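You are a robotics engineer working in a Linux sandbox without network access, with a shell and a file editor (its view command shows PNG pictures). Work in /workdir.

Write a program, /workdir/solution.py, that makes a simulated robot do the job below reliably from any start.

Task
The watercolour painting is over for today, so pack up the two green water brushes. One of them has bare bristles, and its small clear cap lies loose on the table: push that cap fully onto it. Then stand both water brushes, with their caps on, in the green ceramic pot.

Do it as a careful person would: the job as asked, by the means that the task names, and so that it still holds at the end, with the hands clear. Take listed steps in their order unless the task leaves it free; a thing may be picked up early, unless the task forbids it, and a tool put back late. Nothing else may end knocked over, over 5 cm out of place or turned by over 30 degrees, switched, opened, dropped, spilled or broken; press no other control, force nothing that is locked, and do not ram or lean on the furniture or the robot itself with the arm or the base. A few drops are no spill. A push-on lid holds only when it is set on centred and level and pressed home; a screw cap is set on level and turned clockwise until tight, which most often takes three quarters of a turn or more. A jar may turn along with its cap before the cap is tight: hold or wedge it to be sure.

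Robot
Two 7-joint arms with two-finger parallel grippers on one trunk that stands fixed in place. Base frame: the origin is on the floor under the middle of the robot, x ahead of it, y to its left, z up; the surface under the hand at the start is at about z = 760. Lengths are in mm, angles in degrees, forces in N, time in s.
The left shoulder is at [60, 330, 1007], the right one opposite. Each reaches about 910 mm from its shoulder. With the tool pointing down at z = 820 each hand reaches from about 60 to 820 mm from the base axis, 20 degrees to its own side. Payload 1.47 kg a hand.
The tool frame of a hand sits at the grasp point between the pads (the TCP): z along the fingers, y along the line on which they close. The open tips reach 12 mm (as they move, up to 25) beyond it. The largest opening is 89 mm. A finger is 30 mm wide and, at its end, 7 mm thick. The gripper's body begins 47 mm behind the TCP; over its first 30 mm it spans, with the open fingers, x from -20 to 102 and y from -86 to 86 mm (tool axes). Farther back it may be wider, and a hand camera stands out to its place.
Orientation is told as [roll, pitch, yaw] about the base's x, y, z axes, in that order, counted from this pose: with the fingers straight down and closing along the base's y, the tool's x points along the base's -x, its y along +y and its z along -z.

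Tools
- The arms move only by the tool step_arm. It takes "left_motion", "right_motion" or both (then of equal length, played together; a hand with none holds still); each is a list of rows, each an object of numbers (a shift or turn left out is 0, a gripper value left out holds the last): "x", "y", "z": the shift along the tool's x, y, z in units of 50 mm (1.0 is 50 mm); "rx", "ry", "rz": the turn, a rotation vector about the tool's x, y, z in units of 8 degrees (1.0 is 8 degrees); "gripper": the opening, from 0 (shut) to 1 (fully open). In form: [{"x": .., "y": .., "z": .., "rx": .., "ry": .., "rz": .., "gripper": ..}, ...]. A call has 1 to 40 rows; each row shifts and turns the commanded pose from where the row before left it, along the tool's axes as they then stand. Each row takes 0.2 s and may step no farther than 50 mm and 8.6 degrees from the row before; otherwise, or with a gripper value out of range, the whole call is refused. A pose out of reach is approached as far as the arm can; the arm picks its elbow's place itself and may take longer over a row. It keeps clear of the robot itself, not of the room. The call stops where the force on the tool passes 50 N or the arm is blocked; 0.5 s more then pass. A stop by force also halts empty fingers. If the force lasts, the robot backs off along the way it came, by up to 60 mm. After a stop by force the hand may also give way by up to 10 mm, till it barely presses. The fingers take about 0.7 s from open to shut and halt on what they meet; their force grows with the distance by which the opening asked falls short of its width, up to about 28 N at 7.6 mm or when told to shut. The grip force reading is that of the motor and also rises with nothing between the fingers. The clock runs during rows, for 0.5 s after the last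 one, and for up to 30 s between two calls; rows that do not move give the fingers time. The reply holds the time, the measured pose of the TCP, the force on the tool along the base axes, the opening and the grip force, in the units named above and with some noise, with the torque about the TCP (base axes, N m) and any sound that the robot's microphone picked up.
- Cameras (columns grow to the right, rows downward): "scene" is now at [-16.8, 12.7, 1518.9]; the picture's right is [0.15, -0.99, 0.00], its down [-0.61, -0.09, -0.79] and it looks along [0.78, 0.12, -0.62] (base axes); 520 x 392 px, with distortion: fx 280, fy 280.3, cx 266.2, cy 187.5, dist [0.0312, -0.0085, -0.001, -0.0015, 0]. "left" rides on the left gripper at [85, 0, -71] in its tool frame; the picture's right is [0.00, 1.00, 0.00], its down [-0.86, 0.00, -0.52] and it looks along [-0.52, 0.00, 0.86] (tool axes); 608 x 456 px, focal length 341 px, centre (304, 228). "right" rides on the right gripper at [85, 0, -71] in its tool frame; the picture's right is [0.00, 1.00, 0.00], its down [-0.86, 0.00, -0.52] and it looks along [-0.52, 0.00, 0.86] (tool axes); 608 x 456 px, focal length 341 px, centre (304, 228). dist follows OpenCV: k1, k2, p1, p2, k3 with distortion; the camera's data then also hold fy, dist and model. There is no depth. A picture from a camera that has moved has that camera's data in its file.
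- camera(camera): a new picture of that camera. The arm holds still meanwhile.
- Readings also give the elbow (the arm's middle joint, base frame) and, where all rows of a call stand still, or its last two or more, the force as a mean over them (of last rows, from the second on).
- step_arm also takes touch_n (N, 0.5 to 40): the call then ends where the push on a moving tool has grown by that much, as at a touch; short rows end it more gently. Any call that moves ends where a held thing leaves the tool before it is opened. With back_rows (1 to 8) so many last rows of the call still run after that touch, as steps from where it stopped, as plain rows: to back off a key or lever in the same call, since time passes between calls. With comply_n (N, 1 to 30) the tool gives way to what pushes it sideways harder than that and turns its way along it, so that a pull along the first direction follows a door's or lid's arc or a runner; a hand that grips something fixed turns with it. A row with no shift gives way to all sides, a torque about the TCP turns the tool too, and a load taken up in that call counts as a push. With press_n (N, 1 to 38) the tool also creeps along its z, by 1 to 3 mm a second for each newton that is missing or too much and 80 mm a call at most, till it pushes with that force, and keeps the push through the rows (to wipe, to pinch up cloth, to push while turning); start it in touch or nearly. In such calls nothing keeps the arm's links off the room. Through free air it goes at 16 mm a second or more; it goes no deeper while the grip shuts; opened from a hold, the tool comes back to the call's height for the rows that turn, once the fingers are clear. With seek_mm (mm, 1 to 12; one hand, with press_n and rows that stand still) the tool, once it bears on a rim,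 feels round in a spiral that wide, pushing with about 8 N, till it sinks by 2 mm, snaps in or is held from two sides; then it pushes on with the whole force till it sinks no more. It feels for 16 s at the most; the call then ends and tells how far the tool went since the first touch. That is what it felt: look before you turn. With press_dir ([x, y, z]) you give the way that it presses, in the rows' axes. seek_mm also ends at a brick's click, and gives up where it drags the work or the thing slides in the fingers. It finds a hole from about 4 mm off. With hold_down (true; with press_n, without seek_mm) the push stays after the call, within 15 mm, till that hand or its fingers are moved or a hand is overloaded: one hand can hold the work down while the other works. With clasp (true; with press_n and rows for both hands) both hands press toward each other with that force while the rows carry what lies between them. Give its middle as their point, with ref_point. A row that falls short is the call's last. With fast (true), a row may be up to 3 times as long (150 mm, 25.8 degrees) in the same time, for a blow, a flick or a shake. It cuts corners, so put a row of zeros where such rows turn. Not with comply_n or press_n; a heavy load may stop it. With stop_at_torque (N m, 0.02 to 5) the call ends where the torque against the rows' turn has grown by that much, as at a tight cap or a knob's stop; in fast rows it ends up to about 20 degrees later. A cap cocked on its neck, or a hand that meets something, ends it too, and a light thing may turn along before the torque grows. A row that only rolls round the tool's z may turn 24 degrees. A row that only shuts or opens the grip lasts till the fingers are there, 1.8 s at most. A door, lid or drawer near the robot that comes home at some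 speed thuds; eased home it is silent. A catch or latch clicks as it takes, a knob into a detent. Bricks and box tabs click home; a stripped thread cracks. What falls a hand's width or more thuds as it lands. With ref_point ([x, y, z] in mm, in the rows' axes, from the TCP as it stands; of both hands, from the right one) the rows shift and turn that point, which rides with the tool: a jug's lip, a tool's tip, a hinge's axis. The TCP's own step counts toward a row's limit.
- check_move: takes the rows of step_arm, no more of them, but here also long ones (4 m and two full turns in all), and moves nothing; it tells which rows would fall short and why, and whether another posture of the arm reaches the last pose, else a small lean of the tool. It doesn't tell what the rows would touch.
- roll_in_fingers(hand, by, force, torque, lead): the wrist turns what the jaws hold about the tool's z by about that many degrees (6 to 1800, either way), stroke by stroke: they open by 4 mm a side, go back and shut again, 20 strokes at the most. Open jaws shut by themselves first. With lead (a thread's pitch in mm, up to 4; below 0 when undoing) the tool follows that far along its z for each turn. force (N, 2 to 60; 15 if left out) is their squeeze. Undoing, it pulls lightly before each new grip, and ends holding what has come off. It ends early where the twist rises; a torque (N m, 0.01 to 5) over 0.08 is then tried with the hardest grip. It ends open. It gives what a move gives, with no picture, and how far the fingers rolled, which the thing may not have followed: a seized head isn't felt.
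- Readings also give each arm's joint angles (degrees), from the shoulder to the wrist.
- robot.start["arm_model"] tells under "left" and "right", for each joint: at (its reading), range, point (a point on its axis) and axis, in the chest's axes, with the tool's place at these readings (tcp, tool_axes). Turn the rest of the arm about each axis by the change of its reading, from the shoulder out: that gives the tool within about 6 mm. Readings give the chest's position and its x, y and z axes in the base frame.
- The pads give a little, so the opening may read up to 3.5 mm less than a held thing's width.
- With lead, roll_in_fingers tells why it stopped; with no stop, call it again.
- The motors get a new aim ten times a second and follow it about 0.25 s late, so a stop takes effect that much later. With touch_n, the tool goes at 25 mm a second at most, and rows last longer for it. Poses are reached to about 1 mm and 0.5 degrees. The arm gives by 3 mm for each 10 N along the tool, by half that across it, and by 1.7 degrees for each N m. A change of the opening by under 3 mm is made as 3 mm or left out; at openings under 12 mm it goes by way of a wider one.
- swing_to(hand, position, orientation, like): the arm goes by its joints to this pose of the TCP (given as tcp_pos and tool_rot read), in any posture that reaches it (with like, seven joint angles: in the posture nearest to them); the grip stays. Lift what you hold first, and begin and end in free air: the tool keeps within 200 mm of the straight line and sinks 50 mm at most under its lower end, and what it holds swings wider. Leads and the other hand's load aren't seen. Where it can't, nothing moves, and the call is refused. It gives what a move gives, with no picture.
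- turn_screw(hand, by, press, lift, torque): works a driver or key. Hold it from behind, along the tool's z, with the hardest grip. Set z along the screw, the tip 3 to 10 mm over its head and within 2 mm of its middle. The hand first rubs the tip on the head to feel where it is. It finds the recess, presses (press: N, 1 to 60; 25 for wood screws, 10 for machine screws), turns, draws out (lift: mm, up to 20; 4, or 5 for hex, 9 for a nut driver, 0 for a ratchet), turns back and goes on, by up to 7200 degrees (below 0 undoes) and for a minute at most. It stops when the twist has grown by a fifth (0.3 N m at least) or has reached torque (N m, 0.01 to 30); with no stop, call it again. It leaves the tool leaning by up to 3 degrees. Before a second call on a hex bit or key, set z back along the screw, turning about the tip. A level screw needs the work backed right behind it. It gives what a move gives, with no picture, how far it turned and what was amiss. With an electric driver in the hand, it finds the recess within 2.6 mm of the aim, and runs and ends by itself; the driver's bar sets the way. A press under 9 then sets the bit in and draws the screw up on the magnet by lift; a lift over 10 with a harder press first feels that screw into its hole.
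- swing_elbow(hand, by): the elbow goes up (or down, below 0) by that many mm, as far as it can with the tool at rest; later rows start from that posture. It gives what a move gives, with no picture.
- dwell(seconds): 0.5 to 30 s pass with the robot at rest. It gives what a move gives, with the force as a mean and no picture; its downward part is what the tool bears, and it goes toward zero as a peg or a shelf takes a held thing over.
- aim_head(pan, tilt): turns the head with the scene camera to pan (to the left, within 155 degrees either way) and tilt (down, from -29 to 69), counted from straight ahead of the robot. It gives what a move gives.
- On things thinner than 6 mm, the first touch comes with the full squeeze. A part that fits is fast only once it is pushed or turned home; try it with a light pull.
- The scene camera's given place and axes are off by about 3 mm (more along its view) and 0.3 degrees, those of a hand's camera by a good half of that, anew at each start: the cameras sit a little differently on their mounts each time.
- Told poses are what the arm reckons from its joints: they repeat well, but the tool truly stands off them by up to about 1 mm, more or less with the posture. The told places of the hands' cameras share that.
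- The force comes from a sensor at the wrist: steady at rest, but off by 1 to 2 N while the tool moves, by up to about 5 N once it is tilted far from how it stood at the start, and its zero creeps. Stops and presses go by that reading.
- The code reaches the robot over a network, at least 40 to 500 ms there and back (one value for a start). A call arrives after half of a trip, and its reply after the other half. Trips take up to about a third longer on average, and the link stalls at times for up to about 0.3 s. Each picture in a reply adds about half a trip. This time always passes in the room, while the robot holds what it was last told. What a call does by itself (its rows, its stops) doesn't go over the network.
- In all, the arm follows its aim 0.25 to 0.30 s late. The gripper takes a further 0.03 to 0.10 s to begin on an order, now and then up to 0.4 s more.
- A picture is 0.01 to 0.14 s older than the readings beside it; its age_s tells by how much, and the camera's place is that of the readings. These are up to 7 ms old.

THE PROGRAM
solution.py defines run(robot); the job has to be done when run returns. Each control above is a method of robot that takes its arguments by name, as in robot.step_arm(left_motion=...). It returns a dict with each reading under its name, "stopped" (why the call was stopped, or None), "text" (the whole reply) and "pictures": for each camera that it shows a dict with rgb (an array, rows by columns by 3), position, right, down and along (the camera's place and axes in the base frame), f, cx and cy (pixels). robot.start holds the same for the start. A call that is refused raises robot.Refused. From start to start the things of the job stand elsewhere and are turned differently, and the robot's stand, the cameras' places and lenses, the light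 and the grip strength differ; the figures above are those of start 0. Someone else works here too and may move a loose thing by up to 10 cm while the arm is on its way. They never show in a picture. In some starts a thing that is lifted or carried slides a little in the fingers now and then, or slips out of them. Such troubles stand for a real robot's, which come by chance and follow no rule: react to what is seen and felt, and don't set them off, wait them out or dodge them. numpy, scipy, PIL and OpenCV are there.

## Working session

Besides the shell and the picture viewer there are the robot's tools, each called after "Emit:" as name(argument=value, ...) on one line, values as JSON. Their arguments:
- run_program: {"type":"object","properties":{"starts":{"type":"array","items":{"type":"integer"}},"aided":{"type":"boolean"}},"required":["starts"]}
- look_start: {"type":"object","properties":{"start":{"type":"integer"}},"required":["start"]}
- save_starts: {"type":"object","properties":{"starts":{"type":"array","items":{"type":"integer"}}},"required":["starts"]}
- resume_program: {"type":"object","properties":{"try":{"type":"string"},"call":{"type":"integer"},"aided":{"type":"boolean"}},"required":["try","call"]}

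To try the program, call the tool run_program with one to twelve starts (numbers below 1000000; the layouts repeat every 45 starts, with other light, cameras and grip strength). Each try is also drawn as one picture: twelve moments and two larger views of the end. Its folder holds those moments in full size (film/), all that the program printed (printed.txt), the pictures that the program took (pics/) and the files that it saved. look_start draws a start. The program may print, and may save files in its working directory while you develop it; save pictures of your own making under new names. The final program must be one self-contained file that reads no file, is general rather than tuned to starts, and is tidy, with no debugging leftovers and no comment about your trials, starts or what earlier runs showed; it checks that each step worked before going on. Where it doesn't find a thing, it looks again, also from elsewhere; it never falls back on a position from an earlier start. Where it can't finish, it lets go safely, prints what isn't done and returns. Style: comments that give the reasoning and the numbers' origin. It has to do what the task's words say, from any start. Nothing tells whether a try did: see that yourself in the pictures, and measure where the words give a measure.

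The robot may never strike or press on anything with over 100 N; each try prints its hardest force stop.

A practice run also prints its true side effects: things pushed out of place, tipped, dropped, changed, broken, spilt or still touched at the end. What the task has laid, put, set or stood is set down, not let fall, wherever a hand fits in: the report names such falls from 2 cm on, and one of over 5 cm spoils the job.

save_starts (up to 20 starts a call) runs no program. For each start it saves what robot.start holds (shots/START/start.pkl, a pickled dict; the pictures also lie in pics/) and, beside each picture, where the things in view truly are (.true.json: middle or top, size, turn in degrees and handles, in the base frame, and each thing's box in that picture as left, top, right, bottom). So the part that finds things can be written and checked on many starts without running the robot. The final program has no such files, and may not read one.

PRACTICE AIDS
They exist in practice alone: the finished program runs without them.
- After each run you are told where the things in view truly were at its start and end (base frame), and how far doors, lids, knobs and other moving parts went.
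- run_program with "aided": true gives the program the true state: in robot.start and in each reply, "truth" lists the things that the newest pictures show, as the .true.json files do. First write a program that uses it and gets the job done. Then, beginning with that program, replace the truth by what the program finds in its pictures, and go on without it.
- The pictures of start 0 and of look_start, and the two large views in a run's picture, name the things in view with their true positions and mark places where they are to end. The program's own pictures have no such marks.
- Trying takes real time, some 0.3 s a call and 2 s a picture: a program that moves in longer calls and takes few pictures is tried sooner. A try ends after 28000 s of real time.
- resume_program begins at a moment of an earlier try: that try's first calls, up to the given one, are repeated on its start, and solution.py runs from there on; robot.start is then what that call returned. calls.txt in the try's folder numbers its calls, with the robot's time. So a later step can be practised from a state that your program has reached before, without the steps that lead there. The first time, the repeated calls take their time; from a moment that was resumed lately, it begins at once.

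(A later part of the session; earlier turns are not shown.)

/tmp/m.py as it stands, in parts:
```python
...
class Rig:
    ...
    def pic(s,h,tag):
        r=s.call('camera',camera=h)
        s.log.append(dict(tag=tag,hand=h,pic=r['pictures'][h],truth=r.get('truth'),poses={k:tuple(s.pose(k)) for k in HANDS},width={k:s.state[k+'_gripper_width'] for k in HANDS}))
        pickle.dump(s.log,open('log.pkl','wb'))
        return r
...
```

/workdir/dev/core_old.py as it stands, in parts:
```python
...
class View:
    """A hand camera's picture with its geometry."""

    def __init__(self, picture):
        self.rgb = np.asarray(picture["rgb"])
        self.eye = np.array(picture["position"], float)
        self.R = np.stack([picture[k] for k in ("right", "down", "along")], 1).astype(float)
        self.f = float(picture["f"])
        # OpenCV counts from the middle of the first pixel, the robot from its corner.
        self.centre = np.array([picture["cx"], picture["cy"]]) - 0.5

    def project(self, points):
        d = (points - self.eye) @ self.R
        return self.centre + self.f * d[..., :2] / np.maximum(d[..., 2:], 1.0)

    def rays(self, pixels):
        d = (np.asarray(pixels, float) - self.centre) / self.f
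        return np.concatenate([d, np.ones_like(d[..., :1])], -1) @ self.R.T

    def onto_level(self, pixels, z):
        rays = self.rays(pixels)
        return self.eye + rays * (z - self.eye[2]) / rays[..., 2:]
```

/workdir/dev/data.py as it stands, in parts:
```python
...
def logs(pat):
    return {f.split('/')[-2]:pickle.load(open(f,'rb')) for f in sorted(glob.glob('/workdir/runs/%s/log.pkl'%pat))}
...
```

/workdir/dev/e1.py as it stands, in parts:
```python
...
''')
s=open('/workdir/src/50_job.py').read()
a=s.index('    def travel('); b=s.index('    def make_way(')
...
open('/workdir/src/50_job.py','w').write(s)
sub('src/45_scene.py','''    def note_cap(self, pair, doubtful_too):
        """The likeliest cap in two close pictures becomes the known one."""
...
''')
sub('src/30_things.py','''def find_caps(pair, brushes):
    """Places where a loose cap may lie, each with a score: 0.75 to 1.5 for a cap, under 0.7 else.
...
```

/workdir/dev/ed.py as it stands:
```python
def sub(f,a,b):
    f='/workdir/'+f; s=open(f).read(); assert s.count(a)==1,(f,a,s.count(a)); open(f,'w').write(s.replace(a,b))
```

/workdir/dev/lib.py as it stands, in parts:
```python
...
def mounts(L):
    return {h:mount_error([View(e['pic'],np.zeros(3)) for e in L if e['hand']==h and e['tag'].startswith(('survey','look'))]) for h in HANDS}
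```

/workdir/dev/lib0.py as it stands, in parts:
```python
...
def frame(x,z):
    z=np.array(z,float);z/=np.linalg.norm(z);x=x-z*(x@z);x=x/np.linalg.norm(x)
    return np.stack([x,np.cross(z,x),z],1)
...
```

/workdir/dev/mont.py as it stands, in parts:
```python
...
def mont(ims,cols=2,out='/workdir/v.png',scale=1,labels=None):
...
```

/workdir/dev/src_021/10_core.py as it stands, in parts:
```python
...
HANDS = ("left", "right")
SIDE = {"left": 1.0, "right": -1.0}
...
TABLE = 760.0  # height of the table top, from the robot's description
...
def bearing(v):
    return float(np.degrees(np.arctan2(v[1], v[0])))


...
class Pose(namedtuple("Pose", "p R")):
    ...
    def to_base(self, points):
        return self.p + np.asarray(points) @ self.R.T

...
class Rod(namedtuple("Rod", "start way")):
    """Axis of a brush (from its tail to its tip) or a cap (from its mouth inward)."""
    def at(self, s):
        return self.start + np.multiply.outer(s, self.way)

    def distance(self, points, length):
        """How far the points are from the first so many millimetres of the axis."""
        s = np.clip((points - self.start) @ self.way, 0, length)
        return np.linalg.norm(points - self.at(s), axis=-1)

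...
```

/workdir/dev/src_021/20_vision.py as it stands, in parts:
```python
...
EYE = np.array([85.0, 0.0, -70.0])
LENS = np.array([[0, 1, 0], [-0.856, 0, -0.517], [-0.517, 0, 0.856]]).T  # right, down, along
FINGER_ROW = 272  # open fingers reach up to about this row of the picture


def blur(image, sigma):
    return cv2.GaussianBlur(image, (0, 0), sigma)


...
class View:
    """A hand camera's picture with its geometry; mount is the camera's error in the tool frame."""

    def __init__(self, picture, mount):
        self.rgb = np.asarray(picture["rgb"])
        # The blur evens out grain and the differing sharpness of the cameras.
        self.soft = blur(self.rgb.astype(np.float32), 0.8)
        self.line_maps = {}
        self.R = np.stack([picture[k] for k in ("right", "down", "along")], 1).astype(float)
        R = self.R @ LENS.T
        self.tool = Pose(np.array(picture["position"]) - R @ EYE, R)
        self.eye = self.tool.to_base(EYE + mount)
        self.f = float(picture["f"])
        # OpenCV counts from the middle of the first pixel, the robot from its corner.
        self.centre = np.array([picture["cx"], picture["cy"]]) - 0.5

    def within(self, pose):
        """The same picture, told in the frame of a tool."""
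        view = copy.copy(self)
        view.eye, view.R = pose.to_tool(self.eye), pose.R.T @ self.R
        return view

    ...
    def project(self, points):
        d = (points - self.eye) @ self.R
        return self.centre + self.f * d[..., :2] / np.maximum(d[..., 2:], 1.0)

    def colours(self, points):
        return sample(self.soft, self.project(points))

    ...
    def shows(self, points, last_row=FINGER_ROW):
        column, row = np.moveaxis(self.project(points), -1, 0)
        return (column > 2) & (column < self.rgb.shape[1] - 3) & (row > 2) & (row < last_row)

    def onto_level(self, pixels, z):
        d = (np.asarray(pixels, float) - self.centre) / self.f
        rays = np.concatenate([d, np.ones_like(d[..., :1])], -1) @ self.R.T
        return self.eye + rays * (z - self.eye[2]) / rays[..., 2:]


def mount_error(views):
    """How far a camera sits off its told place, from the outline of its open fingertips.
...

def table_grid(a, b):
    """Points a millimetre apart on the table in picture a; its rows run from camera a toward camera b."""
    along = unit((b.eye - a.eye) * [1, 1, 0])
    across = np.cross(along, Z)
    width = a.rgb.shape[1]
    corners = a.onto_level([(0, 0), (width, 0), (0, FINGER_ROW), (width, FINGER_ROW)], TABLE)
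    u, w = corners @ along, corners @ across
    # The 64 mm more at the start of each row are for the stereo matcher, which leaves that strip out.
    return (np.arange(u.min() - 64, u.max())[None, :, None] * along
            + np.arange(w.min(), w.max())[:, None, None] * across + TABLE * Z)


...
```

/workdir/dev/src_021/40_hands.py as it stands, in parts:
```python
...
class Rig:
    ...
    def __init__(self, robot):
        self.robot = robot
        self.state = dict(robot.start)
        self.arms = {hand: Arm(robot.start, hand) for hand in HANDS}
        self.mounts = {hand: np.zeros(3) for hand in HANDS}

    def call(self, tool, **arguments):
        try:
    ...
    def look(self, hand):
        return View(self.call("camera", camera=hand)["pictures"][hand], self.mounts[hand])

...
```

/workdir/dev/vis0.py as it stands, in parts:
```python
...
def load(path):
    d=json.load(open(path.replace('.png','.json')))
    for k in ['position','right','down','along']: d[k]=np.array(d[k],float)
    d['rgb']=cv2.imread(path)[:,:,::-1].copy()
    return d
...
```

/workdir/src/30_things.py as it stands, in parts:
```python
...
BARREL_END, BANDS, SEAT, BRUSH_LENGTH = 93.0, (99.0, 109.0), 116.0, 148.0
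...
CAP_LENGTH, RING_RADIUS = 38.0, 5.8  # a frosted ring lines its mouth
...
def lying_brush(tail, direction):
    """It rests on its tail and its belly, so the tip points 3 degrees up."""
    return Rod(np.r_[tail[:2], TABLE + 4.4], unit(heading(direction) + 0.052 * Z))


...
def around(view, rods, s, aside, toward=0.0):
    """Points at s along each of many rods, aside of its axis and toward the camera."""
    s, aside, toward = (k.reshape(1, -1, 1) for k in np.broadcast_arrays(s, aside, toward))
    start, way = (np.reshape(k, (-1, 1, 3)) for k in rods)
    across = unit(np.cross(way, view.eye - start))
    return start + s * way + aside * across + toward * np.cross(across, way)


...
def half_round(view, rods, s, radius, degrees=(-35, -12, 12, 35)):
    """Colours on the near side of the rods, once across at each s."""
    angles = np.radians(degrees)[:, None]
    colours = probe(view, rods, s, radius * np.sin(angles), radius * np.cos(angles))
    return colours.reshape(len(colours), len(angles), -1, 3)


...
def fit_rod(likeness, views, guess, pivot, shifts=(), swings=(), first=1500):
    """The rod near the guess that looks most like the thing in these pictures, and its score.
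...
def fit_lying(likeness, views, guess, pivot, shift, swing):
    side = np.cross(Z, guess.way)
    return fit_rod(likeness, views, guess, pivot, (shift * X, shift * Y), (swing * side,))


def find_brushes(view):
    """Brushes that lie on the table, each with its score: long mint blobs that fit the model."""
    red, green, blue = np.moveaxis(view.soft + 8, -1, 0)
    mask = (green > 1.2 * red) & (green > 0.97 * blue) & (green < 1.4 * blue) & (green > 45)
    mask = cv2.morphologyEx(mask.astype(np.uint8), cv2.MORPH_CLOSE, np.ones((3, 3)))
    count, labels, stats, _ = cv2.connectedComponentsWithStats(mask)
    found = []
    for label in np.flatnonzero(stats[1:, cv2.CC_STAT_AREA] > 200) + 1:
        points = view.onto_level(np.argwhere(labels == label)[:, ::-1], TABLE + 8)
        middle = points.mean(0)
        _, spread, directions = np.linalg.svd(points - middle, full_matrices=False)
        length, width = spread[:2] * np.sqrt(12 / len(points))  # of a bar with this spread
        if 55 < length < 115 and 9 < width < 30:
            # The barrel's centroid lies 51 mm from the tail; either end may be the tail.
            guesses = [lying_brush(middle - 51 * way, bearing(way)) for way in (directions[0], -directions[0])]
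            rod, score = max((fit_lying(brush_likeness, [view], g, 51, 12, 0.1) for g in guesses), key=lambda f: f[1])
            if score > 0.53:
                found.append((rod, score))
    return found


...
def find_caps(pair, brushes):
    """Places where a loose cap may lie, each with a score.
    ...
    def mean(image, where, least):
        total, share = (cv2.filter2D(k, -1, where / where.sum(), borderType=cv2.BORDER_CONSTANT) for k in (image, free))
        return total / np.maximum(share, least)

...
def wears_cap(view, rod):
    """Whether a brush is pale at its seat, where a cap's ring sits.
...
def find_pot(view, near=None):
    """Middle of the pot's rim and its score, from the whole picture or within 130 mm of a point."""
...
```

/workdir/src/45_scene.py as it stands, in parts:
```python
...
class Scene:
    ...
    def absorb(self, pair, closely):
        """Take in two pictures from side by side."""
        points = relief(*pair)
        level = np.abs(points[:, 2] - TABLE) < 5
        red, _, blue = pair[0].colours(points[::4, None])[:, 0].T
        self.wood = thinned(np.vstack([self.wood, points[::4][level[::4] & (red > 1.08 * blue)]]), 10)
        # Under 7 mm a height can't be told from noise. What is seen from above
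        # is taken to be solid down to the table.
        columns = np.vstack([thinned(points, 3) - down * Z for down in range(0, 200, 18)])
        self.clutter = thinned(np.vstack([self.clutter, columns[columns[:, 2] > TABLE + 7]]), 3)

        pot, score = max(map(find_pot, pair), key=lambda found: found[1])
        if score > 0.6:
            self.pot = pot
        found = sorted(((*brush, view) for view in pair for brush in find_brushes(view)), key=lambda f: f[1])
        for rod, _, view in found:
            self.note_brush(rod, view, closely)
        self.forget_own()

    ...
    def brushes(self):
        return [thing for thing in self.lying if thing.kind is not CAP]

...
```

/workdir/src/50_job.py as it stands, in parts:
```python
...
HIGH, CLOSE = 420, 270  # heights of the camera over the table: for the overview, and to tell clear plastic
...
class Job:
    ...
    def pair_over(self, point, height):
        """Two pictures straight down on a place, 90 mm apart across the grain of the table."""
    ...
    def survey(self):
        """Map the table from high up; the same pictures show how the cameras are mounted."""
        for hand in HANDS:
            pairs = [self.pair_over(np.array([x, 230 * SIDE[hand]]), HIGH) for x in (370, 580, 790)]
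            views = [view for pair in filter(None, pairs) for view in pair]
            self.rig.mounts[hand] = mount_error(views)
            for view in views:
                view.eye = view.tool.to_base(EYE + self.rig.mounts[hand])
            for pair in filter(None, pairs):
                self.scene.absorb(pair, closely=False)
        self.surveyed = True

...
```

```bash
cd /workdir; ls runs dev; cat dev/harness.py dev/lib.py dev/ed.py dev/sum.py dev/show.py dev/t30.py
```

```text
dev:
cap1.py
capdata.py
capset.py
collect.py
core_old.py
data.py
e1.py
ed.py
harness.py
kin0.py
lib.py
lib0.py
mont.py
moved.py
noop.py
probe1.py
probe2.py
probe3.py
probe4.py
rig0.py
ringset.py
show.py
src_021
sum.py
t1.py
t10.py
t11.py
t12.py
t13.py
t14.py
t15.py
t16.py
t17.py
t18.py
t19.py
t2.py
t20.py
t21.py
t22.py
t23.py
t24.py
t25.py
t26.py
t27.py
t28.py
t29.py
t3.py
t30.py
t4.py
t5.py
t6.py
t7.py
t8.py
t9.py
truecap.py
vis0.py

runs:
002_start1
005_start33
006_start33
007_start33
008_start33
009_start33
010_start33
011_start0
011_start1
011_start13
011_start4
011_start7
011_start9
012_start0
012_start1
012_start2
012_start3
012_start4
012_start6
013_start0
014_start6
015_start6
016_start10
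016_start5
016_start6
017_start10
017_start16
017_start28
017_start6
018_start100
018_start101
018_start102
018_start103
018_start104
018_start105
018_start106
019_start200
019_start201
019_start202
020_start105
021_start203
021_start204
021_start205
021_start206
021_start207
021_start208
022_start208
023_start209
023_start210
023_start211
023_start212
023_start248
023_start253
024_start209
025_start209
026_start209
027_start209
027_start210
027_start212
028_start209
029_start209
029_start210
029_start212
030_start204
030_start209
030_start212
031_start209


# ======== development harness (not part of the final program)
import pickle,time,inspect,traceback
_real_run=run
_C='painting water brush cap';_P='painting water brush';_S='spare water brush';_POT='brush pot'
_D=dict(T={},log=[],n=0,out=open('trace.txt','w'))
def _say(*a):
    print(f"[{_D['n']} {_D['rig'].state['time']:.0f}]",*a,file=_D['out'],flush=True)
def _tax(t):
    a=np.radians(t['yaw']-90);k=np.radians(t['tilt'])
    return np.array([np.cos(a)*np.sin(k),np.sin(a)*np.sin(k),np.cos(k)])
np.set_printoptions(suppress=True,precision=2,linewidth=170)
_call=Rig.call
def call(self,tool,**k):
    _D['rig']=self
    r=_call(self,tool,**k); _D['n']+=tool!='check_move'
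    if tool=='check_move' and 'fall short' in r['text']: _say('CHECK',r['text'][:200])
    if r.get('stopped') and 'as much as was asked' not in r['stopped']: _say('STOP',r['stopped'])
    if r.get('heard'): _say('HEARD',r['heard'])
    if tool=='step_arm' and 'left_motion' in k and 'right_motion' in k:
        l=inspect.stack()[1].frame.f_locals.get('line')
        if l: _D.setdefault('seq',[]).append(f"{(self.read(l.cap_hand,'wrist_force')-l.unloaded)@l.way:.0f}/{((self.pose(l.cap_hand).p-l.poses[l.cap_hand].p)-(self.pose(l.brush_hand).p-l.poses[l.brush_hand].p))@l.way:.1f}")
    if tool=='camera':
        h=k['camera']; job=_D.get('job'); tag=[f.function for f in inspect.stack()[2:5]]
        for t in r.get('truth') or []:
            if 'centre' in t and t['name'] in (_C,_P,_S,_POT): _D['T'][t['name']]=t
        _D['log'].append(dict(n=_D['n'],tag=tag[0],stack=tag,hand=h,pic=r['pictures'][h],truth=r.get('truth'),poses={x:tuple(self.pose(x)) for x in HANDS},width={x:self.width(x) for x in HANDS},
            held={x:t and (t.kind.name,tuple(t.rod)) for x,t in job.held.items()},mounts=dict(self.mounts),pot=job.scene.pot,
            lying=[(t.kind.name,tuple(t.rod)) for t in job.scene.lying],standing=[tuple(t.rod) for t in job.scene.standing]))
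    return r
Rig.call=call
def _wrap(name,after=None):
    f=getattr(Job,name)
    def g(self,*a,**k):
        _D['job']=self; t0=time.process_time()
        r=f(self,*a,**k)
        _say(name,*(x for x in a if isinstance(x,(str,int,float))),after(self,r,*a) if after else '',*([f'cpu {time.process_time()-t0:.1f}'] if time.process_time()-t0>3 else []))
        return r
    setattr(Job,name,g)
def _rod(t): return f"{t.kind.name} {t.rod.start.round(1)} {t.rod.way.round(3)}"
def _held(j,h):
    t=j.held[h]
    if t is None: return ''
    p=j.rig.pose(h); c=t.rod.at(19 if t.kind is CAP else 74); o=f"{t.kind.name} c{c.round(1)} w{t.rod.way.round(3)} {j.rig.width(h)}"
    T=[x for n,x in _D['T'].items() if n in ((_C,) if t.kind is CAP else (_P,_S))]
    if T:
        x=min(T,key=lambda x:np.linalg.norm(p.to_tool(x['centre']))); o+=f" true{p.to_tool(x['centre']).round(1)}{(_tax(x)@p.R).round(2)}"
    return o
_fit=fit_rod
def fit_rod(likeness,*a,**k):
    r=_fit(likeness,*a,**k); who=[f.name for f in traceback.extract_stack(limit=3)[:2]]
    if 'find_brushes' not in who and '<genexpr>' not in who and 'find_caps' not in who and 'find_standing' not in who: _D.setdefault('sc',[]).append(round(r[1],2))
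    return r
def _sc(): return _D.pop('sc',[])
_wrap('survey',lambda j,r:f"{j.rig.mounts} pot {j.scene.pot} {[_rod(t) for t in j.scene.lying]} clutter {len(j.scene.clutter)}")
_wrap('inspect',lambda j,r,*a:f"{a[0].round()} {[_rod(t) for t in j.scene.lying]}")
_wrap('plan_grasp',lambda j,r,h,t:r and f"{t.kind.name} cost {r.cost:.1f} proper {r.proper} {t.rod.in_tool(r.poses[1]).start.round(1)} z{r.poses[1].R[:,2].round(2)}")
_wrap('sight',lambda j,r,h,t:f"{_rod(t)} {_sc()}")
_wrap('feel_down',lambda j,r,*a:f"early {r:.1f}")
_wrap('check_hold',lambda j,r,h,*a:f"{_held(j,h)} {_sc()}")
_wrap('lay_down',lambda j,r,*h:_rod(j.scene.lying[-1]))
_wrap('plan_meeting',lambda j,r,*a:f"{r.p.round()} z{r.R[:,2].round(2)}")
_wrap('measure_cap',lambda j,r,a,b:f"{_held(j,b)} {_sc()}")
_wrap('measure_brush',lambda j,r,a,b:f"{_held(j,a)} | {_held(j,b)} {_sc()}")
_wrap('gap',lambda j,r,a,b:f"{r:.1f} F{j.rig.pose(b).R.T@j.rig.read(b,'wrist_force')} w {j.rig.width(a)} {j.rig.width(b)}")
_wrap('press',lambda j,r,l,*a:f"{r:.1f} seq {' '.join(_D.pop('seq',[]))} F{j.rig.pose(l.cap_hand).R.T@(j.rig.read(l.cap_hand,'wrist_force')-l.unloaded)}")
_wrap('regrip',lambda j,r,*a:f"w {j.rig.width(r.cap_hand)}")
_wrap('plan_standing',lambda j,r,h:f"foot {(r[1].start-j.scene.pot).round()} way {r[1].way.round(2)} z{r[0][0].R[:,2].round(2)}")
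_wrap('look_into_pot',lambda j,r,*a:f"{j.scene.pot} {[_rod(t) for t in j.scene.standing]}")
_wrap('park',lambda j,r,h:'LADEN' if j.held[h] else ''); _wrap('empty_hands')
_fc=find_caps
def find_caps(*a):
    r=_fc(*a); _D.pop('sc',0); _say('caps',[(x.at(19)[:2].round().tolist(),round(s,2)) for x,s in r]); return r
_wrap('tip_over')
_step=Job.step
def step(self):
    try: _step(self)
    except Trouble as t:
        _say('TROUBLE',t); _D['tr']=_D.get('tr',0)+1
        if _D['tr']>=_D.get('max_tr',6): raise SystemExit('dev stop')
        raise
Job.step=step
def run(robot):
    if 'arm_model' not in robot.start:
        s0=pickle.load(open('/workdir/shots/0/start.pkl','rb')); print('arm model borrowed')
        robot.start.update({k:v for k,v in s0.items() if k not in robot.start})
    _D['T'].update({t['name']:t for t in robot.start.get('truth') or [] if 'centre' in t and t['name'] in (_C,_P,_S,_POT)})
    try: _D.get('main',_real_run)(robot)
    finally: pickle.dump(_D['log'],open('log.pkl','wb'))
_ways=Job.ways
def ways(self,hand,goal,joints):
    t0=time.process_time(); now=self.rig.pose(hand); n=0
    for w in _ways(self,hand,goal,joints):
        n+=1
        if self.held[hand] or time.process_time()-t0>1.5: _say('way',hand,now.p.round(),*[p.p.round() for p in w],goal.p.round(),f'cpu {time.process_time()-t0:.1f}')
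        yield w
    _say('CHECK no more ways after',n,hand,now.p.round(),goal.p.round(),f'cpu {time.process_time()-t0:.1f}')
Job.ways=ways
import glob as _g
for _f in sorted(_g.glob('/workdir/src/[0-4]*.py')): exec(compile(open(_f).read(),_f,'exec'))
from data import *
import time
np.set_printoptions(suppress=True,precision=2,linewidth=170)
def mounts(L):
    return {h:mount_error([View(e['pic'],np.zeros(3)) for e in L if e['hand']==h and e['tag'].startswith(('survey','look'))]) for h in HANDS}
def sub(f,a,b):
    f='/workdir/'+f; s=open(f).read(); assert s.count(a)==1,(f,a,s.count(a)); open(f,'w').write(s.replace(a,b))
import sys,glob,re
for pat in sys.argv[1:]:
  for d in sorted(glob.glob('/workdir/runs/'+pat)):
    try: L=open(d+'/trace.txt').read().splitlines()
    except FileNotFoundError: continue
    o=[]
    for l in L:
        n=l.split()[0][1:]; w=l.split('] ',1)[1]; k=w.split()[0]; last=re.findall(r'\[([^\[\]]*)\]',w)
        if k in('TROUBLE','CHECK'): o.append(f'\n   {n}:{w[:130]}\n  ')
        elif k=='STOP' and 'left the tool' not in w: o.append(f'{n}:{w[:90]}')
        elif k=='STOP': o.append('LEFT')
        elif k=='HEARD': o.append(w[6:].upper())
        elif k=='caps': o.append('caps('+','.join(re.findall(r'\], ([\d.-]+)\)',w))+')')
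        elif k=='sight': o.append('s'+w.split()[2][:4]+last[-1].split(',')[-1].strip()[1:])
        elif k=='check_hold': o.append('h'+re.sub(r'cpu.*','',last[-1]).split(',')[0][1:])
        elif k=='gap': o.append('gap'+w.split()[3])
        elif k=='press' and w.split()[1] in('44','-3.6'): o.append('P'+w.split()[2])
        elif k=='feel_down': o.append('e'+w.split()[3])
        elif k=='lay_down': o.append('LAY')
        elif k=='plan_grasp': o.append('g'+(w.split('cost ')[1].split()[0]+('' if 'True' in w else '!') if 'cost' in w else 'NONE'))
        elif k=='look_into_pot': o.append('POT'+str(w.count('capped'))+'b'*w.count('bare'))
        elif k=='plan_meeting': o.append('meet'+w.split('[')[1].split(']')[0].split()[-1])
    print(d.split('/')[-1],' '.join(o))
from lib import *
run=sys.argv[1]; L=logs(run); L=list(L.values())[0]; ns=[int(x) for x in sys.argv[3:]]
E=[e for e in L if e['n'] in ns]
mont([e['pic']['rgb'][...,::-1].copy() for e in E],min(3,len(E)),scale=float(sys.argv[2]),labels=[f"{e['n']} {e['tag']} {e['hand']}" for e in E])
from lib import *
import os
rows=[]
for f in sorted(glob.glob('/workdir/runs/0[12]*/log.pkl')):
    run=f.split('/')[-2]
    try: L=pickle.load(open(f,'rb'))
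    except Exception: continue
    if not L or 'stack' not in L[0]: continue
    for hand in HANDS:
        S=[e for e in L if e['hand']==hand and 'survey' in ''.join(e['stack']) or e['hand']==hand and e['n']<26][:6]
        if len(S)<4: continue
        med=np.median(np.vstack([e['pic']['rgb'][:270:4,::4].reshape(-1,3) for e in S]),0)
        cols=[]
        for e in L:
            if e['hand']!=hand or e['tag']!='pair_over': continue
            v=View(e['pic'],e['mounts'][hand])
            for k,r in e['lying']:
                r=Rod(*r)
                if k!='cap' and v.shows(r.at([20,80])).all():
                    c=np.median(v.colours(r.at(np.arange(30,80,3.))[None])[0],0)
                    if c[1]>c[0]: cols.append(c)
            if len(cols)>2: break
        if cols:
            c=np.median(cols,0); rows.append((med[0]/med[1],med[2]/med[1],med[1],c[0]/c[1],c[2]/c[1],c[1],run+hand[0]))
A=np.array([r[:6] for r in rows]); print(len(A))
for i,n in enumerate('woodR woodB woodG barR barB barG'.split()): print(n,np.percentile(A[:,i],[0,10,50,90,100]))
print('rel',np.percentile(A[:,3]/A[:,0],[0,10,50,90,100]),np.percentile(A[:,4]/A[:,1],[0,10,50,90,100]),np.percentile(A[:,5]/A[:,2],[0,10,50,90,100]))
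for r in sorted(rows,key=lambda r:-r[3])[:5]+sorted(rows,key=lambda r:r[3])[:3]: print(np.round(r[:6],2),r[6])
```

```bash
cd /workdir/dev; cat data.py mont.py; python3 t30.py; python3 - <<'E'
from lib import *
L=list(logs('023_start211').values())[0]
print([(e['n'],e['tag'],e['hand']) for e in L][:40])
E
```

```text
import sys,pickle,glob,numpy as np,cv2
sys.path.insert(0,'/workdir/dev')
from mont import mont
C='painting water brush cap';P='painting water brush';S='spare water brush';POT='brush pot';SC='spare water brush cap'
def logs(pat):
    return {f.split('/')[-2]:pickle.load(open(f,'rb')) for f in sorted(glob.glob('/workdir/runs/%s/log.pkl'%pat))}
def get(L,tag,hand=None,k=-1):
    r=[e for e in L if e['tag']==tag and hand in (None,e['hand'])]
    return r[k] if r else None
def tr(e,name):
    return next((t for t in e['truth'] or [] if t['name']==name and 'centre' in t),None)
def tax(t):
    a=np.radians(t['yaw']-90);k=np.radians(t['tilt'])
    return np.array([np.cos(a)*np.sin(k),np.sin(a)*np.sin(k),np.cos(k)])
def patch(v,o,u,w,ur,wr,res):
    a=np.arange(ur[0],ur[1],res);b=np.arange(wr[0],wr[1],res)
    X=np.array(o,float)+a[None,:,None]*np.array(u,float)+b[:,None,None]*np.array(w,float)
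    uv=v.project(X).astype(np.float32)
    return cv2.remap(v.rgb,uv[...,0],uv[...,1],cv2.INTER_CUBIC)
import sys,cv2,numpy as np
def mont(ims,cols=2,out='/workdir/v.png',scale=1,labels=None):
    ims=[cv2.imread(i) if isinstance(i,str) else i for i in ims]
    ims=[cv2.cvtColor(i,cv2.COLOR_GRAY2BGR) if i.ndim==2 else i for i in ims]
    ims=[cv2.resize(i,None,fx=scale,fy=scale,interpolation=cv2.INTER_CUBIC if scale>1 else cv2.INTER_AREA) for i in ims]
    h=max(i.shape[0] for i in ims);w=max(i.shape[1] for i in ims)
    rows=(len(ims)+cols-1)//cols
    M=np.zeros((rows*h,cols*w,3),np.uint8)
    for k,i in enumerate(ims):
        M[k//cols*h:k//cols*h+i.shape[0],k%cols*w:k%cols*w+i.shape[1]]=i
        if labels: cv2.putText(M,str(labels[k]),(k%cols*w+3,k//cols*h+14),0,0.45,(0,255,255),1)
    cv2.imwrite(out,M)
if __name__=='__main__':
    import os
    a=sys.argv[1:]
    mont(a[3:],int(a[1]),'/workdir/'+a[0],float(a[2]),[os.path.basename(x) for x in a[3:]])
75
woodR [1.05 1.12 1.16 1.21 1.41]
woodB [0.82 0.89 0.92 0.95 0.97]
woodG [118.  134.  149.  166.8 187. ]
barR [0.52 0.59 0.64 0.7  0.81]
barB [0.8  0.87 0.91 0.94 1.  ]
barG [113.58 123.01 142.44 168.4  181.7 ]
rel [0.46 0.52 0.55 0.6  0.64] [0.82 0.96 0.99 1.02 1.09] [0.83 0.89 0.97 1.1  1.28]
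[  1.41   0.82 150.     0.81   0.8  139.15] 023_start211r
[  1.19   0.89 133.     0.76   0.91 140.09] 017_start28r
[  1.24   0.88 164.     0.75   0.89 169.23] 021_start208r
[  1.14   0.92 152.     0.73   1.   132.96] 017_start10l
[  1.14   0.93 149.     0.72   0.95 155.96] 014_start6l
[  1.12   0.97 157.     0.52   0.8  148.62] 018_start100l
[  1.14   0.94 154.     0.57   0.9  148.91] 018_start104r
[  1.16   0.91 160.     0.58   0.91 147.86] 018_start106l
[(2, 'pair_over', 'left'), (4, 'pair_over', 'left'), (6, 'pair_over', 'left'), (8, 'pair_over', 'left'), (10, 'pair_over', 'left'), (12, 'pair_over', 'left'), (14, 'pair_over', 'right'), (16, 'pair_over', 'right'), (18, 'pair_over', 'right'), (20, 'pair_over', 'right'), (22, 'pair_over', 'right'), (24, 'pair_over', 'right'), (26, 'pair_over', 'left'), (28, 'pair_over', 'left'), (30, 'pair_over', 'right'), (32, 'pair_over', 'right'), (35, 'sight', 'left'), (39, 'sight', 'left'), (46, 'check_hold', 'left'), (55, 'pair_over', 'left'), (58, 'pair_over', 'left'), (61, 'sight', 'right'), (65, 'sight', 'right'), (72, 'check_hold', 'right'), (75, 'sight', 'left'), (77, 'sight', 'left'), (85, 'check_hold', 'left'), (99, 'pair_over', 'left'), (101, 'pair_over', 'left'), (103, 'pair_over', 'left'), (105, 'pair_over', 'left'), (107, 'pair_over', 'left'), (109, 'pair_over', 'left'), (111, 'pair_over', 'left'), (113, 'pair_over', 'left'), (116, 'sight', 'left'), (118, 'sight', 'left'), (124, 'check_hold', 'left'), (133, 'pair_over', 'left'), (135, 'pair_over', 'left')]
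```

```bash
cd /workdir/dev; python3 show.py 023_start211 0.8 4 10 16 18 30 32
```

```text
(no output)
```

View /workdir/v.png

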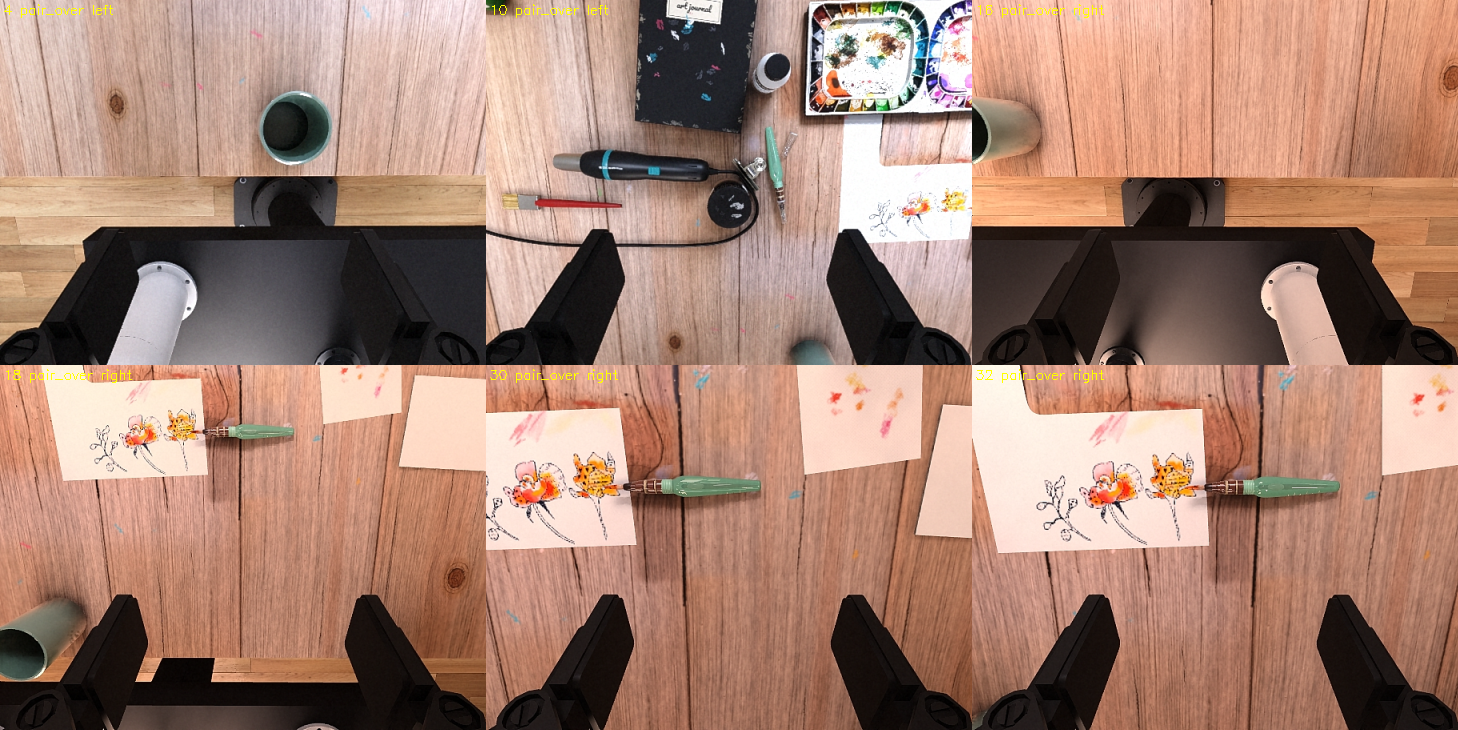

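```bash
cd /workdir/dev; cat > t31.py <<'E'
from lib import *
rows=[]
for f in sorted(glob.glob('/workdir/runs/0[12]*/log.pkl')):
    run=f.split('/')[-2]
    try: L=pickle.load(open(f,'rb'))
    except Exception: continue
    if not L or 'stack' not in L[0]: continue
    for hand in HANDS:
        S=[e for e in L if e['hand']==hand and e['n']<26][:6]
        if len(S)<6: continue
        V=[View(e['pic'],np.zeros(3)) for e in S]
        P=np.vstack([v.soft[:FINGER_ROW:4,::4].reshape(-1,3) for v in V])
        m1=np.median(P,0)
        # plane points
        g=np.mgrid[380:860:8,-450:450:8,0:1].reshape(3,-1).T+TABLE*Z
        Q=np.vstack([v.colours(g[v.shows(g)][:,None])[:,0] for v in V])
        m2=np.median(Q,0)
        r=np.median(P/(P[:,1:2]+1),0)*m1[1]
        cols=[]
        for e in L:
            if e['hand']!=hand or e['tag'] not in('sight',) : continue
            v=View(e['pic'],e['mounts'][hand])
            for k,rr in e['lying']:
                rr=Rod(*rr)
                if k!='cap' and v.shows(rr.at([20,80]),456).all():
                    c=np.median(half_round(v,rr,np.arange(30,80,3.),6)[0].reshape(-1,3),0)
                    if c[1]>c[0]: cols.append(c)
        if cols: rows.append((m1,m2,r,np.median(cols,0),run+hand[0]))
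print(len(rows))
B=np.array([r[3] for r in rows])
for i in range(3):
    M=np.array([r[i] for r in rows]); rel=B/M; 
    print(i,np.median(M,0),'R',np.percentile(rel[:,0]/rel[:,1],[0,10,50,90,100]),'B',np.percentile(rel[:,2]/rel[:,1],[0,10,50,90,100]),'G',np.percentile(rel[:,1],[0,10,50,90,100]))
print('raw',np.percentile(B[:,0]/B[:,1],[0,10,50,90,100]),np.percentile(B[:,2]/B[:,1],[0,10,50,90,100]),np.percentile(B[:,1],[0,10,50,90,100]))
E
python3 t31.py; ls ../shots | wc -l; python3 - <<'E'
import pickle,glob,numpy as np
o=[]
for f in glob.glob('/workdir/shots/*/start.pkl'):
    s=pickle.load(open(f,'rb'))
    for h in ('left','right'):
        m=np.median(np.asarray(s['pictures'][h]['rgb'])[:270].reshape(-1,3),0); o.append((m[0]/m[1],m[2]/m[1],m[1]))
o=np.array(o); print(len(o)); print(np.percentile(o,[0,2,10,50,90,98,100],axis=0).round(2).T)
E
```

```text
52
0 [170.46 149.28 138.08] R [0.48 0.5  0.53 0.54 0.56] B [0.95 0.95 0.97 0.99 1.01] G [0.79 0.84 1.01 1.14 1.29]
1 [168.73 148.15 139.37] R [0.48 0.5  0.53 0.55 0.57] B [0.92 0.93 0.95 0.98 0.99] G [0.77 0.85 1.   1.14 1.26]
2 [167.45 148.29 139.22] R [0.49 0.51 0.53 0.55 0.56] B [0.94 0.94 0.96 0.97 0.98] G [0.8  0.84 1.01 1.15 1.3 ]
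raw [0.55 0.57 0.61 0.65 0.79] [0.78 0.86 0.89 0.92 0.93] [102.74 133.03 146.53 169.57 188.  ]
45
90
[[  1.06   1.07   1.12   1.17   1.21   1.25   1.27]
 [  0.82   0.84   0.87   0.91   0.95   0.96   0.96]
 [ 85.    96.12 107.9  129.5  159.3  175.32 201.  ]]
```

```bash
cd /workdir/dev; cp -r ../src src_023; python3 - <<'E'
from ed import sub
sub('src/20_vision.py','''FINGER_ROW = 272  # open fingers reach up to about this row of the picture
''','''FINGER_ROW = 272  # open fingers reach up to about this row of the picture
WOOD = np.array([1.14, 1.0, 0.93])  # the table's red, green and blue to a camera without a cast
''')
sub('src/20_vision.py','''    """A hand camera's picture with its geometry; mount is the camera's error in the tool frame."""

    def __init__(self, picture, mount):
        self.rgb = np.asarray(picture["rgb"])
        # The blur evens out grain and the differing sharpness of the cameras.
        self.soft = blur(self.rgb.astype(np.float32), 0.8)
''','''    """A hand camera's picture with its geometry.

    The mount is the camera's error of place in the tool frame; the gains take out its colour cast.
    """

    def __init__(self, picture, mount, gains):
        self.picture, self.rgb = picture, np.asarray(picture["rgb"])
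        # The blur evens out grain and the differing sharpness of the cameras; the limit keeps overexposed paper white.
        self.soft = np.minimum(blur(self.rgb.astype(np.float32), 0.8) * gains, 255 * gains.min()).astype(np.float32)
''')
sub('src/20_vision.py','''def table_grid(a, b):''','''def colour_gains(views):
    """Factors for red, green and blue that give the table, which fills most of the pictures, its true colour."""
    typical = np.median([view.soft[:FINGER_ROW:4, ::4] for view in views], (0, 1, 2))
    return WOOD * typical[1] / typical


def table_grid(a, b):''')
sub('src/40_hands.py','''        self.mounts = {hand: np.zeros(3) for hand in HANDS}
''','''        self.mounts = {hand: np.zeros(3) for hand in HANDS}
        self.gains = {hand: np.ones(3) for hand in HANDS}
''')
sub('src/40_hands.py','''["pictures"][hand], self.mounts[hand])''','''["pictures"][hand], self.mounts[hand], self.gains[hand])''')
sub('src/50_job.py','''        """Map the table from high up; the same pictures show how the cameras are mounted."""
        for hand in HANDS:
            pairs = [self.pair_over(np.array([x, 230 * SIDE[hand]]), HIGH) for x in (370, 580, 790)]
            views = [view for pair in filter(None, pairs) for view in pair]
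            self.rig.mounts[hand] = mount_error(views)
            for view in views:
                view.eye = view.tool.to_base(EYE + self.rig.mounts[hand])
            for pair in filter(None, pairs):
                self.scene.absorb(pair, closely=False)
''','''        """Map the table from high up; the same pictures show each camera's error of place and of colour."""
        rig = self.rig
        for hand in HANDS:
            rig.mounts[hand], rig.gains[hand] = np.zeros(3), np.ones(3)
            pairs = list(filter(None, (self.pair_over(np.array([x, 230 * SIDE[hand]]), HIGH) for x in (370, 580, 790))))
            views = [view for pair in pairs for view in pair]
            rig.mounts[hand], rig.gains[hand] = mount_error(views), colour_gains(views)
            for pair in pairs:
                self.scene.absorb([View(view.picture, rig.mounts[hand], rig.gains[hand]) for view in pair], closely=False)
''')
sub('src/30_things.py','''def find_brushes(view):
    """Brushes that lie on the table, each with its score: long mint blobs that fit the model."""
    red, green, blue = np.moveaxis(view.soft + 8, -1, 0)
    mask = (green > 1.2 * red) & (green > 0.97 * blue) & (green < 1.4 * blue) & (green > 45)
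    mask = cv2.morphologyEx(mask.astype(np.uint8), cv2.MORPH_CLOSE, np.ones((3, 3)))
    count, labels, stats, _ = cv2.connectedComponentsWithStats(mask)
    found = []
    for label in np.flatnonzero(stats[1:, cv2.CC_STAT_AREA] > 200) + 1:
        points = view.onto_level(np.argwhere(labels == label)[:, ::-1], TABLE + 8)
        middle = points.mean(0)
        _, spread, directions = np.linalg.svd(points - middle, full_matrices=False)
        length, width = spread[:2] * np.sqrt(12 / len(points))  # of a bar with this spread
        if 55 < length < 115 and 9 < width < 30:
            # The barrel's centroid lies 51 mm from the tail; either end may be the tail.
            guesses = [lying_brush(middle - 51 * way, bearing(way)) for way in (directions[0], -directions[0])]
            rod, score = max((fit_lying(brush_likeness, [view], g, 51, 12, 0.1) for g in guesses), key=lambda f: f[1])
            if score > 0.53:
                found.append((rod, score))
    return found
''','''def mint_bars(view):
    """Middle and direction of each mint blob of a barrel's size.

    A barrel has 1.6 times as much green as red, the pot 1.25 and the table 0.9.
    The higher limit parts a barrel from the pot; the lower finds it in glare.
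    """
    red, green, blue = np.moveaxis(view.soft + 8, -1, 0)
    for ratio in (1.2, 1.38, 1.05):
        mask = (green > ratio * red) & (green > 0.97 * blue) & (green < 1.4 * blue) & (green > 45)
        mask = cv2.morphologyEx(mask.astype(np.uint8), cv2.MORPH_CLOSE, np.ones((3, 3)))
        _, labels, stats, _ = cv2.connectedComponentsWithStats(mask)
        for label in np.flatnonzero(stats[1:, cv2.CC_STAT_AREA] > 200) + 1:
            points = view.onto_level(np.argwhere(labels == label)[:, ::-1], TABLE + 8)
            middle = points.mean(0)
            _, spread, directions = np.linalg.svd(points - middle, full_matrices=False)
            length, width = spread[:2] * np.sqrt(12 / len(points))  # of a bar with this spread
            if 55 < length < 115 and 8 < width < 30:
                yield middle, directions[0]


def find_brushes(view, known):
    """Brushes that lie on the table, each with its score: mint blobs, or rods known from before, that fit the model."""
    centroid = 51  # of the barrel, from its tail
    found = []
    for middle, way in [*mint_bars(view), *((rod.at(centroid), rod.way) for rod in known)]:
        if view.shows(middle, view.rgb.shape[0]) and all(rod.distance(middle, BARREL_END) > 8 for rod, _ in found):
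            guesses = [lying_brush(middle - centroid * end, bearing(end)) for end in (way, -way)]
            rod, score = max((fit_lying(brush_likeness, [view], guess, centroid, 12, 0.1) for guess in guesses),
                             key=lambda fit: fit[1])
            if score > 0.53:
                found.append((rod, score))
    return found
''')
sub('src/45_scene.py','''        found = sorted(((*brush, view) for view in pair for brush in find_brushes(view)), key=lambda f: f[1])
        for rod, _, view in found:
''','''        found = [(*fit, view) for view in pair for fit in find_brushes(view, [b.rod for b in self.brushes()])]
        for rod, _, view in sorted(found, key=lambda fit: fit[1]):
''')
sub('dev/harness.py',"mounts=dict(self.mounts),","mounts=dict(self.mounts),gains=dict(self.gains),")
sub('dev/harness.py','''f"{j.rig.mounts} pot''','''f"{j.rig.mounts} {j.rig.gains} pot''')
E
cat >> lib.py <<'E'
ONE=np.ones(3)
def cast(pic,c):
    p=dict(pic); p['rgb']=np.clip(np.asarray(pic['rgb'])*np.array(c)+0.5,0,255).astype(np.uint8); return p
def calib(L,c=(1,1,1)):
    return {h:colour_gains([View(cast(e['pic'],c),np.zeros(3),ONE) for e in L if e['hand']==h and e['n']<26][:6]) for h in HANDS}
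E
cat > t32.py <<'E'
from lib import *
import sys
for run in sys.argv[1:]:
  for name,L in logs(run).items():
    M=L[13]['mounts']
    for c in ((1,1,1),(1.2,1,0.85),(0.8,1,1.15),(0.9,1.05,0.9),(1.1,0.95,1.1)):
        G=calib(L,c); o=[]; t0=time.time()
        for e in L[:16]:
            v=View(cast(e['pic'],c),M[e['hand']],G[e['hand']])
            f=find_brushes(v,[]); p,s=find_pot(v)
            o.append('/'.join(f"{s:.2f}"[1:]+'bC'[int(wears_cap(v,r))] for r,s in f)+(f'P{s:.2f}' if s>0.4 else '') or '-')
        print(name,c,' '.join(o),f'{time.time()-t0:.0f}s')
E
python3 t32.py 023_start211 021_start208 018_start100
```

```text
023_start211 (1, 1, 1) P0.90 P0.91 P0.91 - .79C .79C - - .78bP0.63 .76b .80b .80b .82C .82C .78b .80b 5s
023_start211 (1.2, 1, 0.85) P0.92 P0.92 P0.94 - .77C .78C - - .73bP0.62 .74b .78b .79b .81C .81C .76b .78b 6s
023_start211 (0.8, 1, 1.15) P0.90 P0.92 P0.91 - .79C .78C - - .78bP0.63 .76b .80b .80b .82C .82C .78b .80b 7s
023_start211 (0.9, 1.05, 0.9) P0.88 P0.89 P0.89 - .81C .80C - - .80bP0.62 .77b .81b .81b .83C .83C .80b .81b 8s
023_start211 (1.1, 0.95, 1.1) P0.92 P0.93 P0.92 - .77C .77C - - .74bP0.63 .73b .78b .78b .80C .80C .76b .78b 7s
021_start208 (1, 1, 1) - - P0.95 P0.90 .80C .78C/.72bP0.89 - - .81b .79b .80b .79bP0.67 .80C .82C .80b .84b 7s
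021_start208 (1.2, 1, 0.85) - - P0.95 P0.90 .80C .78C/.70bP0.91 - - .71b .72b .79b .78bP0.68 .80C .80C .78b .82b 6s
021_start208 (0.8, 1, 1.15) - - P0.94 P0.88 .80C .78C/.72bP0.90 - - .81b .79b .80b .79bP0.68 .80C .81C .80b .84b 6s
021_start208 (0.9, 1.05, 0.9) - - P0.91 P0.84 .82C .80C/.73bP0.88 - - .83b .80b .81b .80bP0.67 .81C .83C .81b .85b 7s
021_start208 (1.1, 0.95, 1.1) - - P0.95 P0.91 .79C .76C/.70bP0.90 - - .76b .75b .78b .77bP0.67 .78C .80C .78b .82b 7s
018_start100 (1, 1, 1) - - .77CP0.89 .76CP0.91 .74CP0.88 .75C/.79bP0.89 - - .70b .71b .62b .72b .75C .78C - - 6s
018_start100 (1.2, 1, 0.85) - - .77CP0.92 .76CP0.93 .74CP0.88 .75C/.79bP0.89 - - .70b .71b .62b .72b .75C .78C - - 6s
018_start100 (0.8, 1, 1.15) - - .77CP0.89 .76CP0.91 .74CP0.88 .75C/.79bP0.89 - - .70b .71b .62b .72b .75C .78C - - 7s
018_start100 (0.9, 1.05, 0.9) - - .78CP0.89 .77CP0.90 .75CP0.89 .76C/.80bP0.90 - - .72b .73b .64b .74b .76C .80C - - 5s
018_start100 (1.1, 0.95, 1.1) - - .75CP0.89 .75CP0.91 .72CP0.87 .73C/.77bP0.88 - - .69b .69b .60b .70b .73C .77C - - 5s
```

```bash
cd /workdir/dev; cat > t33.py <<'E'
from lib import *
import sys,os
for f in sorted(glob.glob('/workdir/runs/%s/log.pkl'%sys.argv[1])):
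    L=pickle.load(open(f,'rb')); name=f.split('/')[-2]
    if len(L)<16: continue
    M=L[13]['mounts']; G=calib(L); o=[]
    E=[e for e in L[12:] if e['tag']=='pair_over']
    for a,b in list(zip(E[::2],E[1::2]))[:5]:
        if a['hand']!=b['hand'] : continue
        r=[]
        for g in (ONE,G[a['hand']]):
            pair=[View(e['pic'],M[e['hand']],g) for e in (a,b)]
            if pair[0].eye[2]>1090: continue
            br=[x for v in pair for x in find_brushes(v,[])]
            cs=find_caps(pair,[x for x,_ in br])
            r.append(f"b{len(br)}"+','.join(f"{s:.2f}" for _,s in sorted(cs,key=lambda x:-x[1])[:2]))
        if r: o.append(f"{a['n']}:"+'>'.join(r))
    print(name,'  '.join(o),flush=True)
E
(python3 t33.py '021*' > /tmp/a.txt &  python3 t33.py '023*' > /tmp/b.txt; wait); cat /tmp/a.txt /tmp/b.txt
```

```text
021_start203 26:b21.13,0.69>b21.13,0.69  30:b20.64,0.58>b20.64,0.58  57:b21.27,0.50>b21.27,0.49
021_start204 27:b21.20>b21.20  31:b2>b2  54:b21.23,0.52>b21.22,0.52
021_start205 27:b21.20,0.56>b21.19,0.56  32:b20.69,0.43>b20.68,0.42  56:b01.20,0.53>b01.19,0.48
021_start206 26:b21.25,0.56>b21.25,0.56  30:b20.43,0.42>b20.43,0.35  56:b01.06,0.59>b01.05,0.58
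021_start207 26:b21.28,0.54>b21.28,0.53  30:b20.55,0.42>b20.52,0.42  53:b01.15,0.60>b01.15,0.61
021_start208 26:b21.35,0.46>b21.34,0.50  30:b20.67,0.53>b20.68,0.55  53:b01.29,0.79>b01.30,0.79  176:b20.32>b20.32,0.31
023_start209 27:b21.30>b21.32,0.40  31:b20.45,0.37>b20.46,0.41  54:b21.26,0.32>b21.26,0.30
023_start210 26:b21.22>b21.21  30:b20.49,0.42>b20.49,0.43  53:b21.18,0.46>b21.18,0.46
023_start211 26:b21.25>b21.25  30:b20.48,0.39>b20.49,0.41  55:b01.23>b01.23
023_start212 26:b21.29>b21.30  30:b2>b2  57:b21.29,0.68>b21.29,0.68
023_start248 26:b21.24,0.58>b21.23,0.62  31:b20.48,0.47>b20.47,0.44  55:b01.22,0.71>b01.22,0.69
023_start253 26:b21.30,0.46>b21.30,0.46  30:b20.62,0.50>b20.62,0.50  54:b01.34,0.51>b01.33,0.51
```

```bash
cd /workdir/dev; cat > t34.py <<'E'
from lib import *
ims=[];lab=[]
for run,ns in (('023_start253',(80,86,144,244)),('021_start204',(84,))):
    L=list(logs(run).values())[0]
    for e in L:
        if e['n'] in ns:
            h=e['hand']; v=View(e['pic'],e['mounts'][h],ONE); v=v.within(v.tool); g=Rod(*e['held'][h][1])
            rod,s=fit_rod(ring_likeness,[v],g,0,(14*X,2*Y),(0.25*Z,))
            r0,s0=fit_rod(ring_likeness,[v],g,0,(14*X,2*Y))
            print(run,e['n'],e['held'][h][0],g.start,g.way,'->',rod.start,rod.way,round(s,2),'|',r0.start,round(s0,2))
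            c=v.project(r0.start).astype(int); im=cv2.resize(v.rgb[c[1]-50:c[1]+50,c[0]-50:c[0]+50,::-1],None,fx=4,fy=4,interpolation=cv2.INTER_CUBIC)
            im2=im.copy()
            a=np.radians(np.arange(0,360,15.))
            for r,col in ((rod,(0,0,255)),(r0,(0,255,0))):
                for p in v.project(around(v,r,0.,RING_RADIUS*np.sin(a),RING_RADIUS*np.cos(a)))[0]: cv2.circle(im2,tuple(((p-c+50.5)*4).astype(int).tolist()),1,col,-1)
            ims+=[im2]; lab+=[f"{run} {e['n']}"]
mont(ims,3,labels=lab)
E
python3 t34.py
```

```text
023_start253 80 cap [14.06  0.34 19.42] [-1.    0.01  0.05] -> [ 4.    0.   19.42] [-0.89  0.   -0.45] 0.75 | [ 2.73 -0.04 19.42] 0.68
023_start253 86 cap [ 4.    0.   19.42] [-0.89  0.   -0.45] -> [18.18 -0.18 19.42] [-0.81  0.   -0.58] 0.97 | [18.17 -0.19 19.42] 0.84
023_start253 144 cap [ 3.62  0.07 18.52] [-0.97  0.   -0.23] -> [17.68  0.1  18.52] [-0.92  0.   -0.39] 0.85 | [13.05  0.12 18.52] 0.75
023_start253 244 cap [20.29 -0.23 19.36] [-0.84  0.   -0.53] -> [18.5  -0.34 19.36] [-0.81  0.   -0.58] 0.98 | [18.6  -0.39 19.36] 0.96
021_start204 84 cap [13.82  0.17 19.03] [-1.    0.    0.05] -> [ 3.61 -0.04 19.03] [-0.94  0.   -0.34] 0.75 | [ 1.09  0.13 19.03] 0.66
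```

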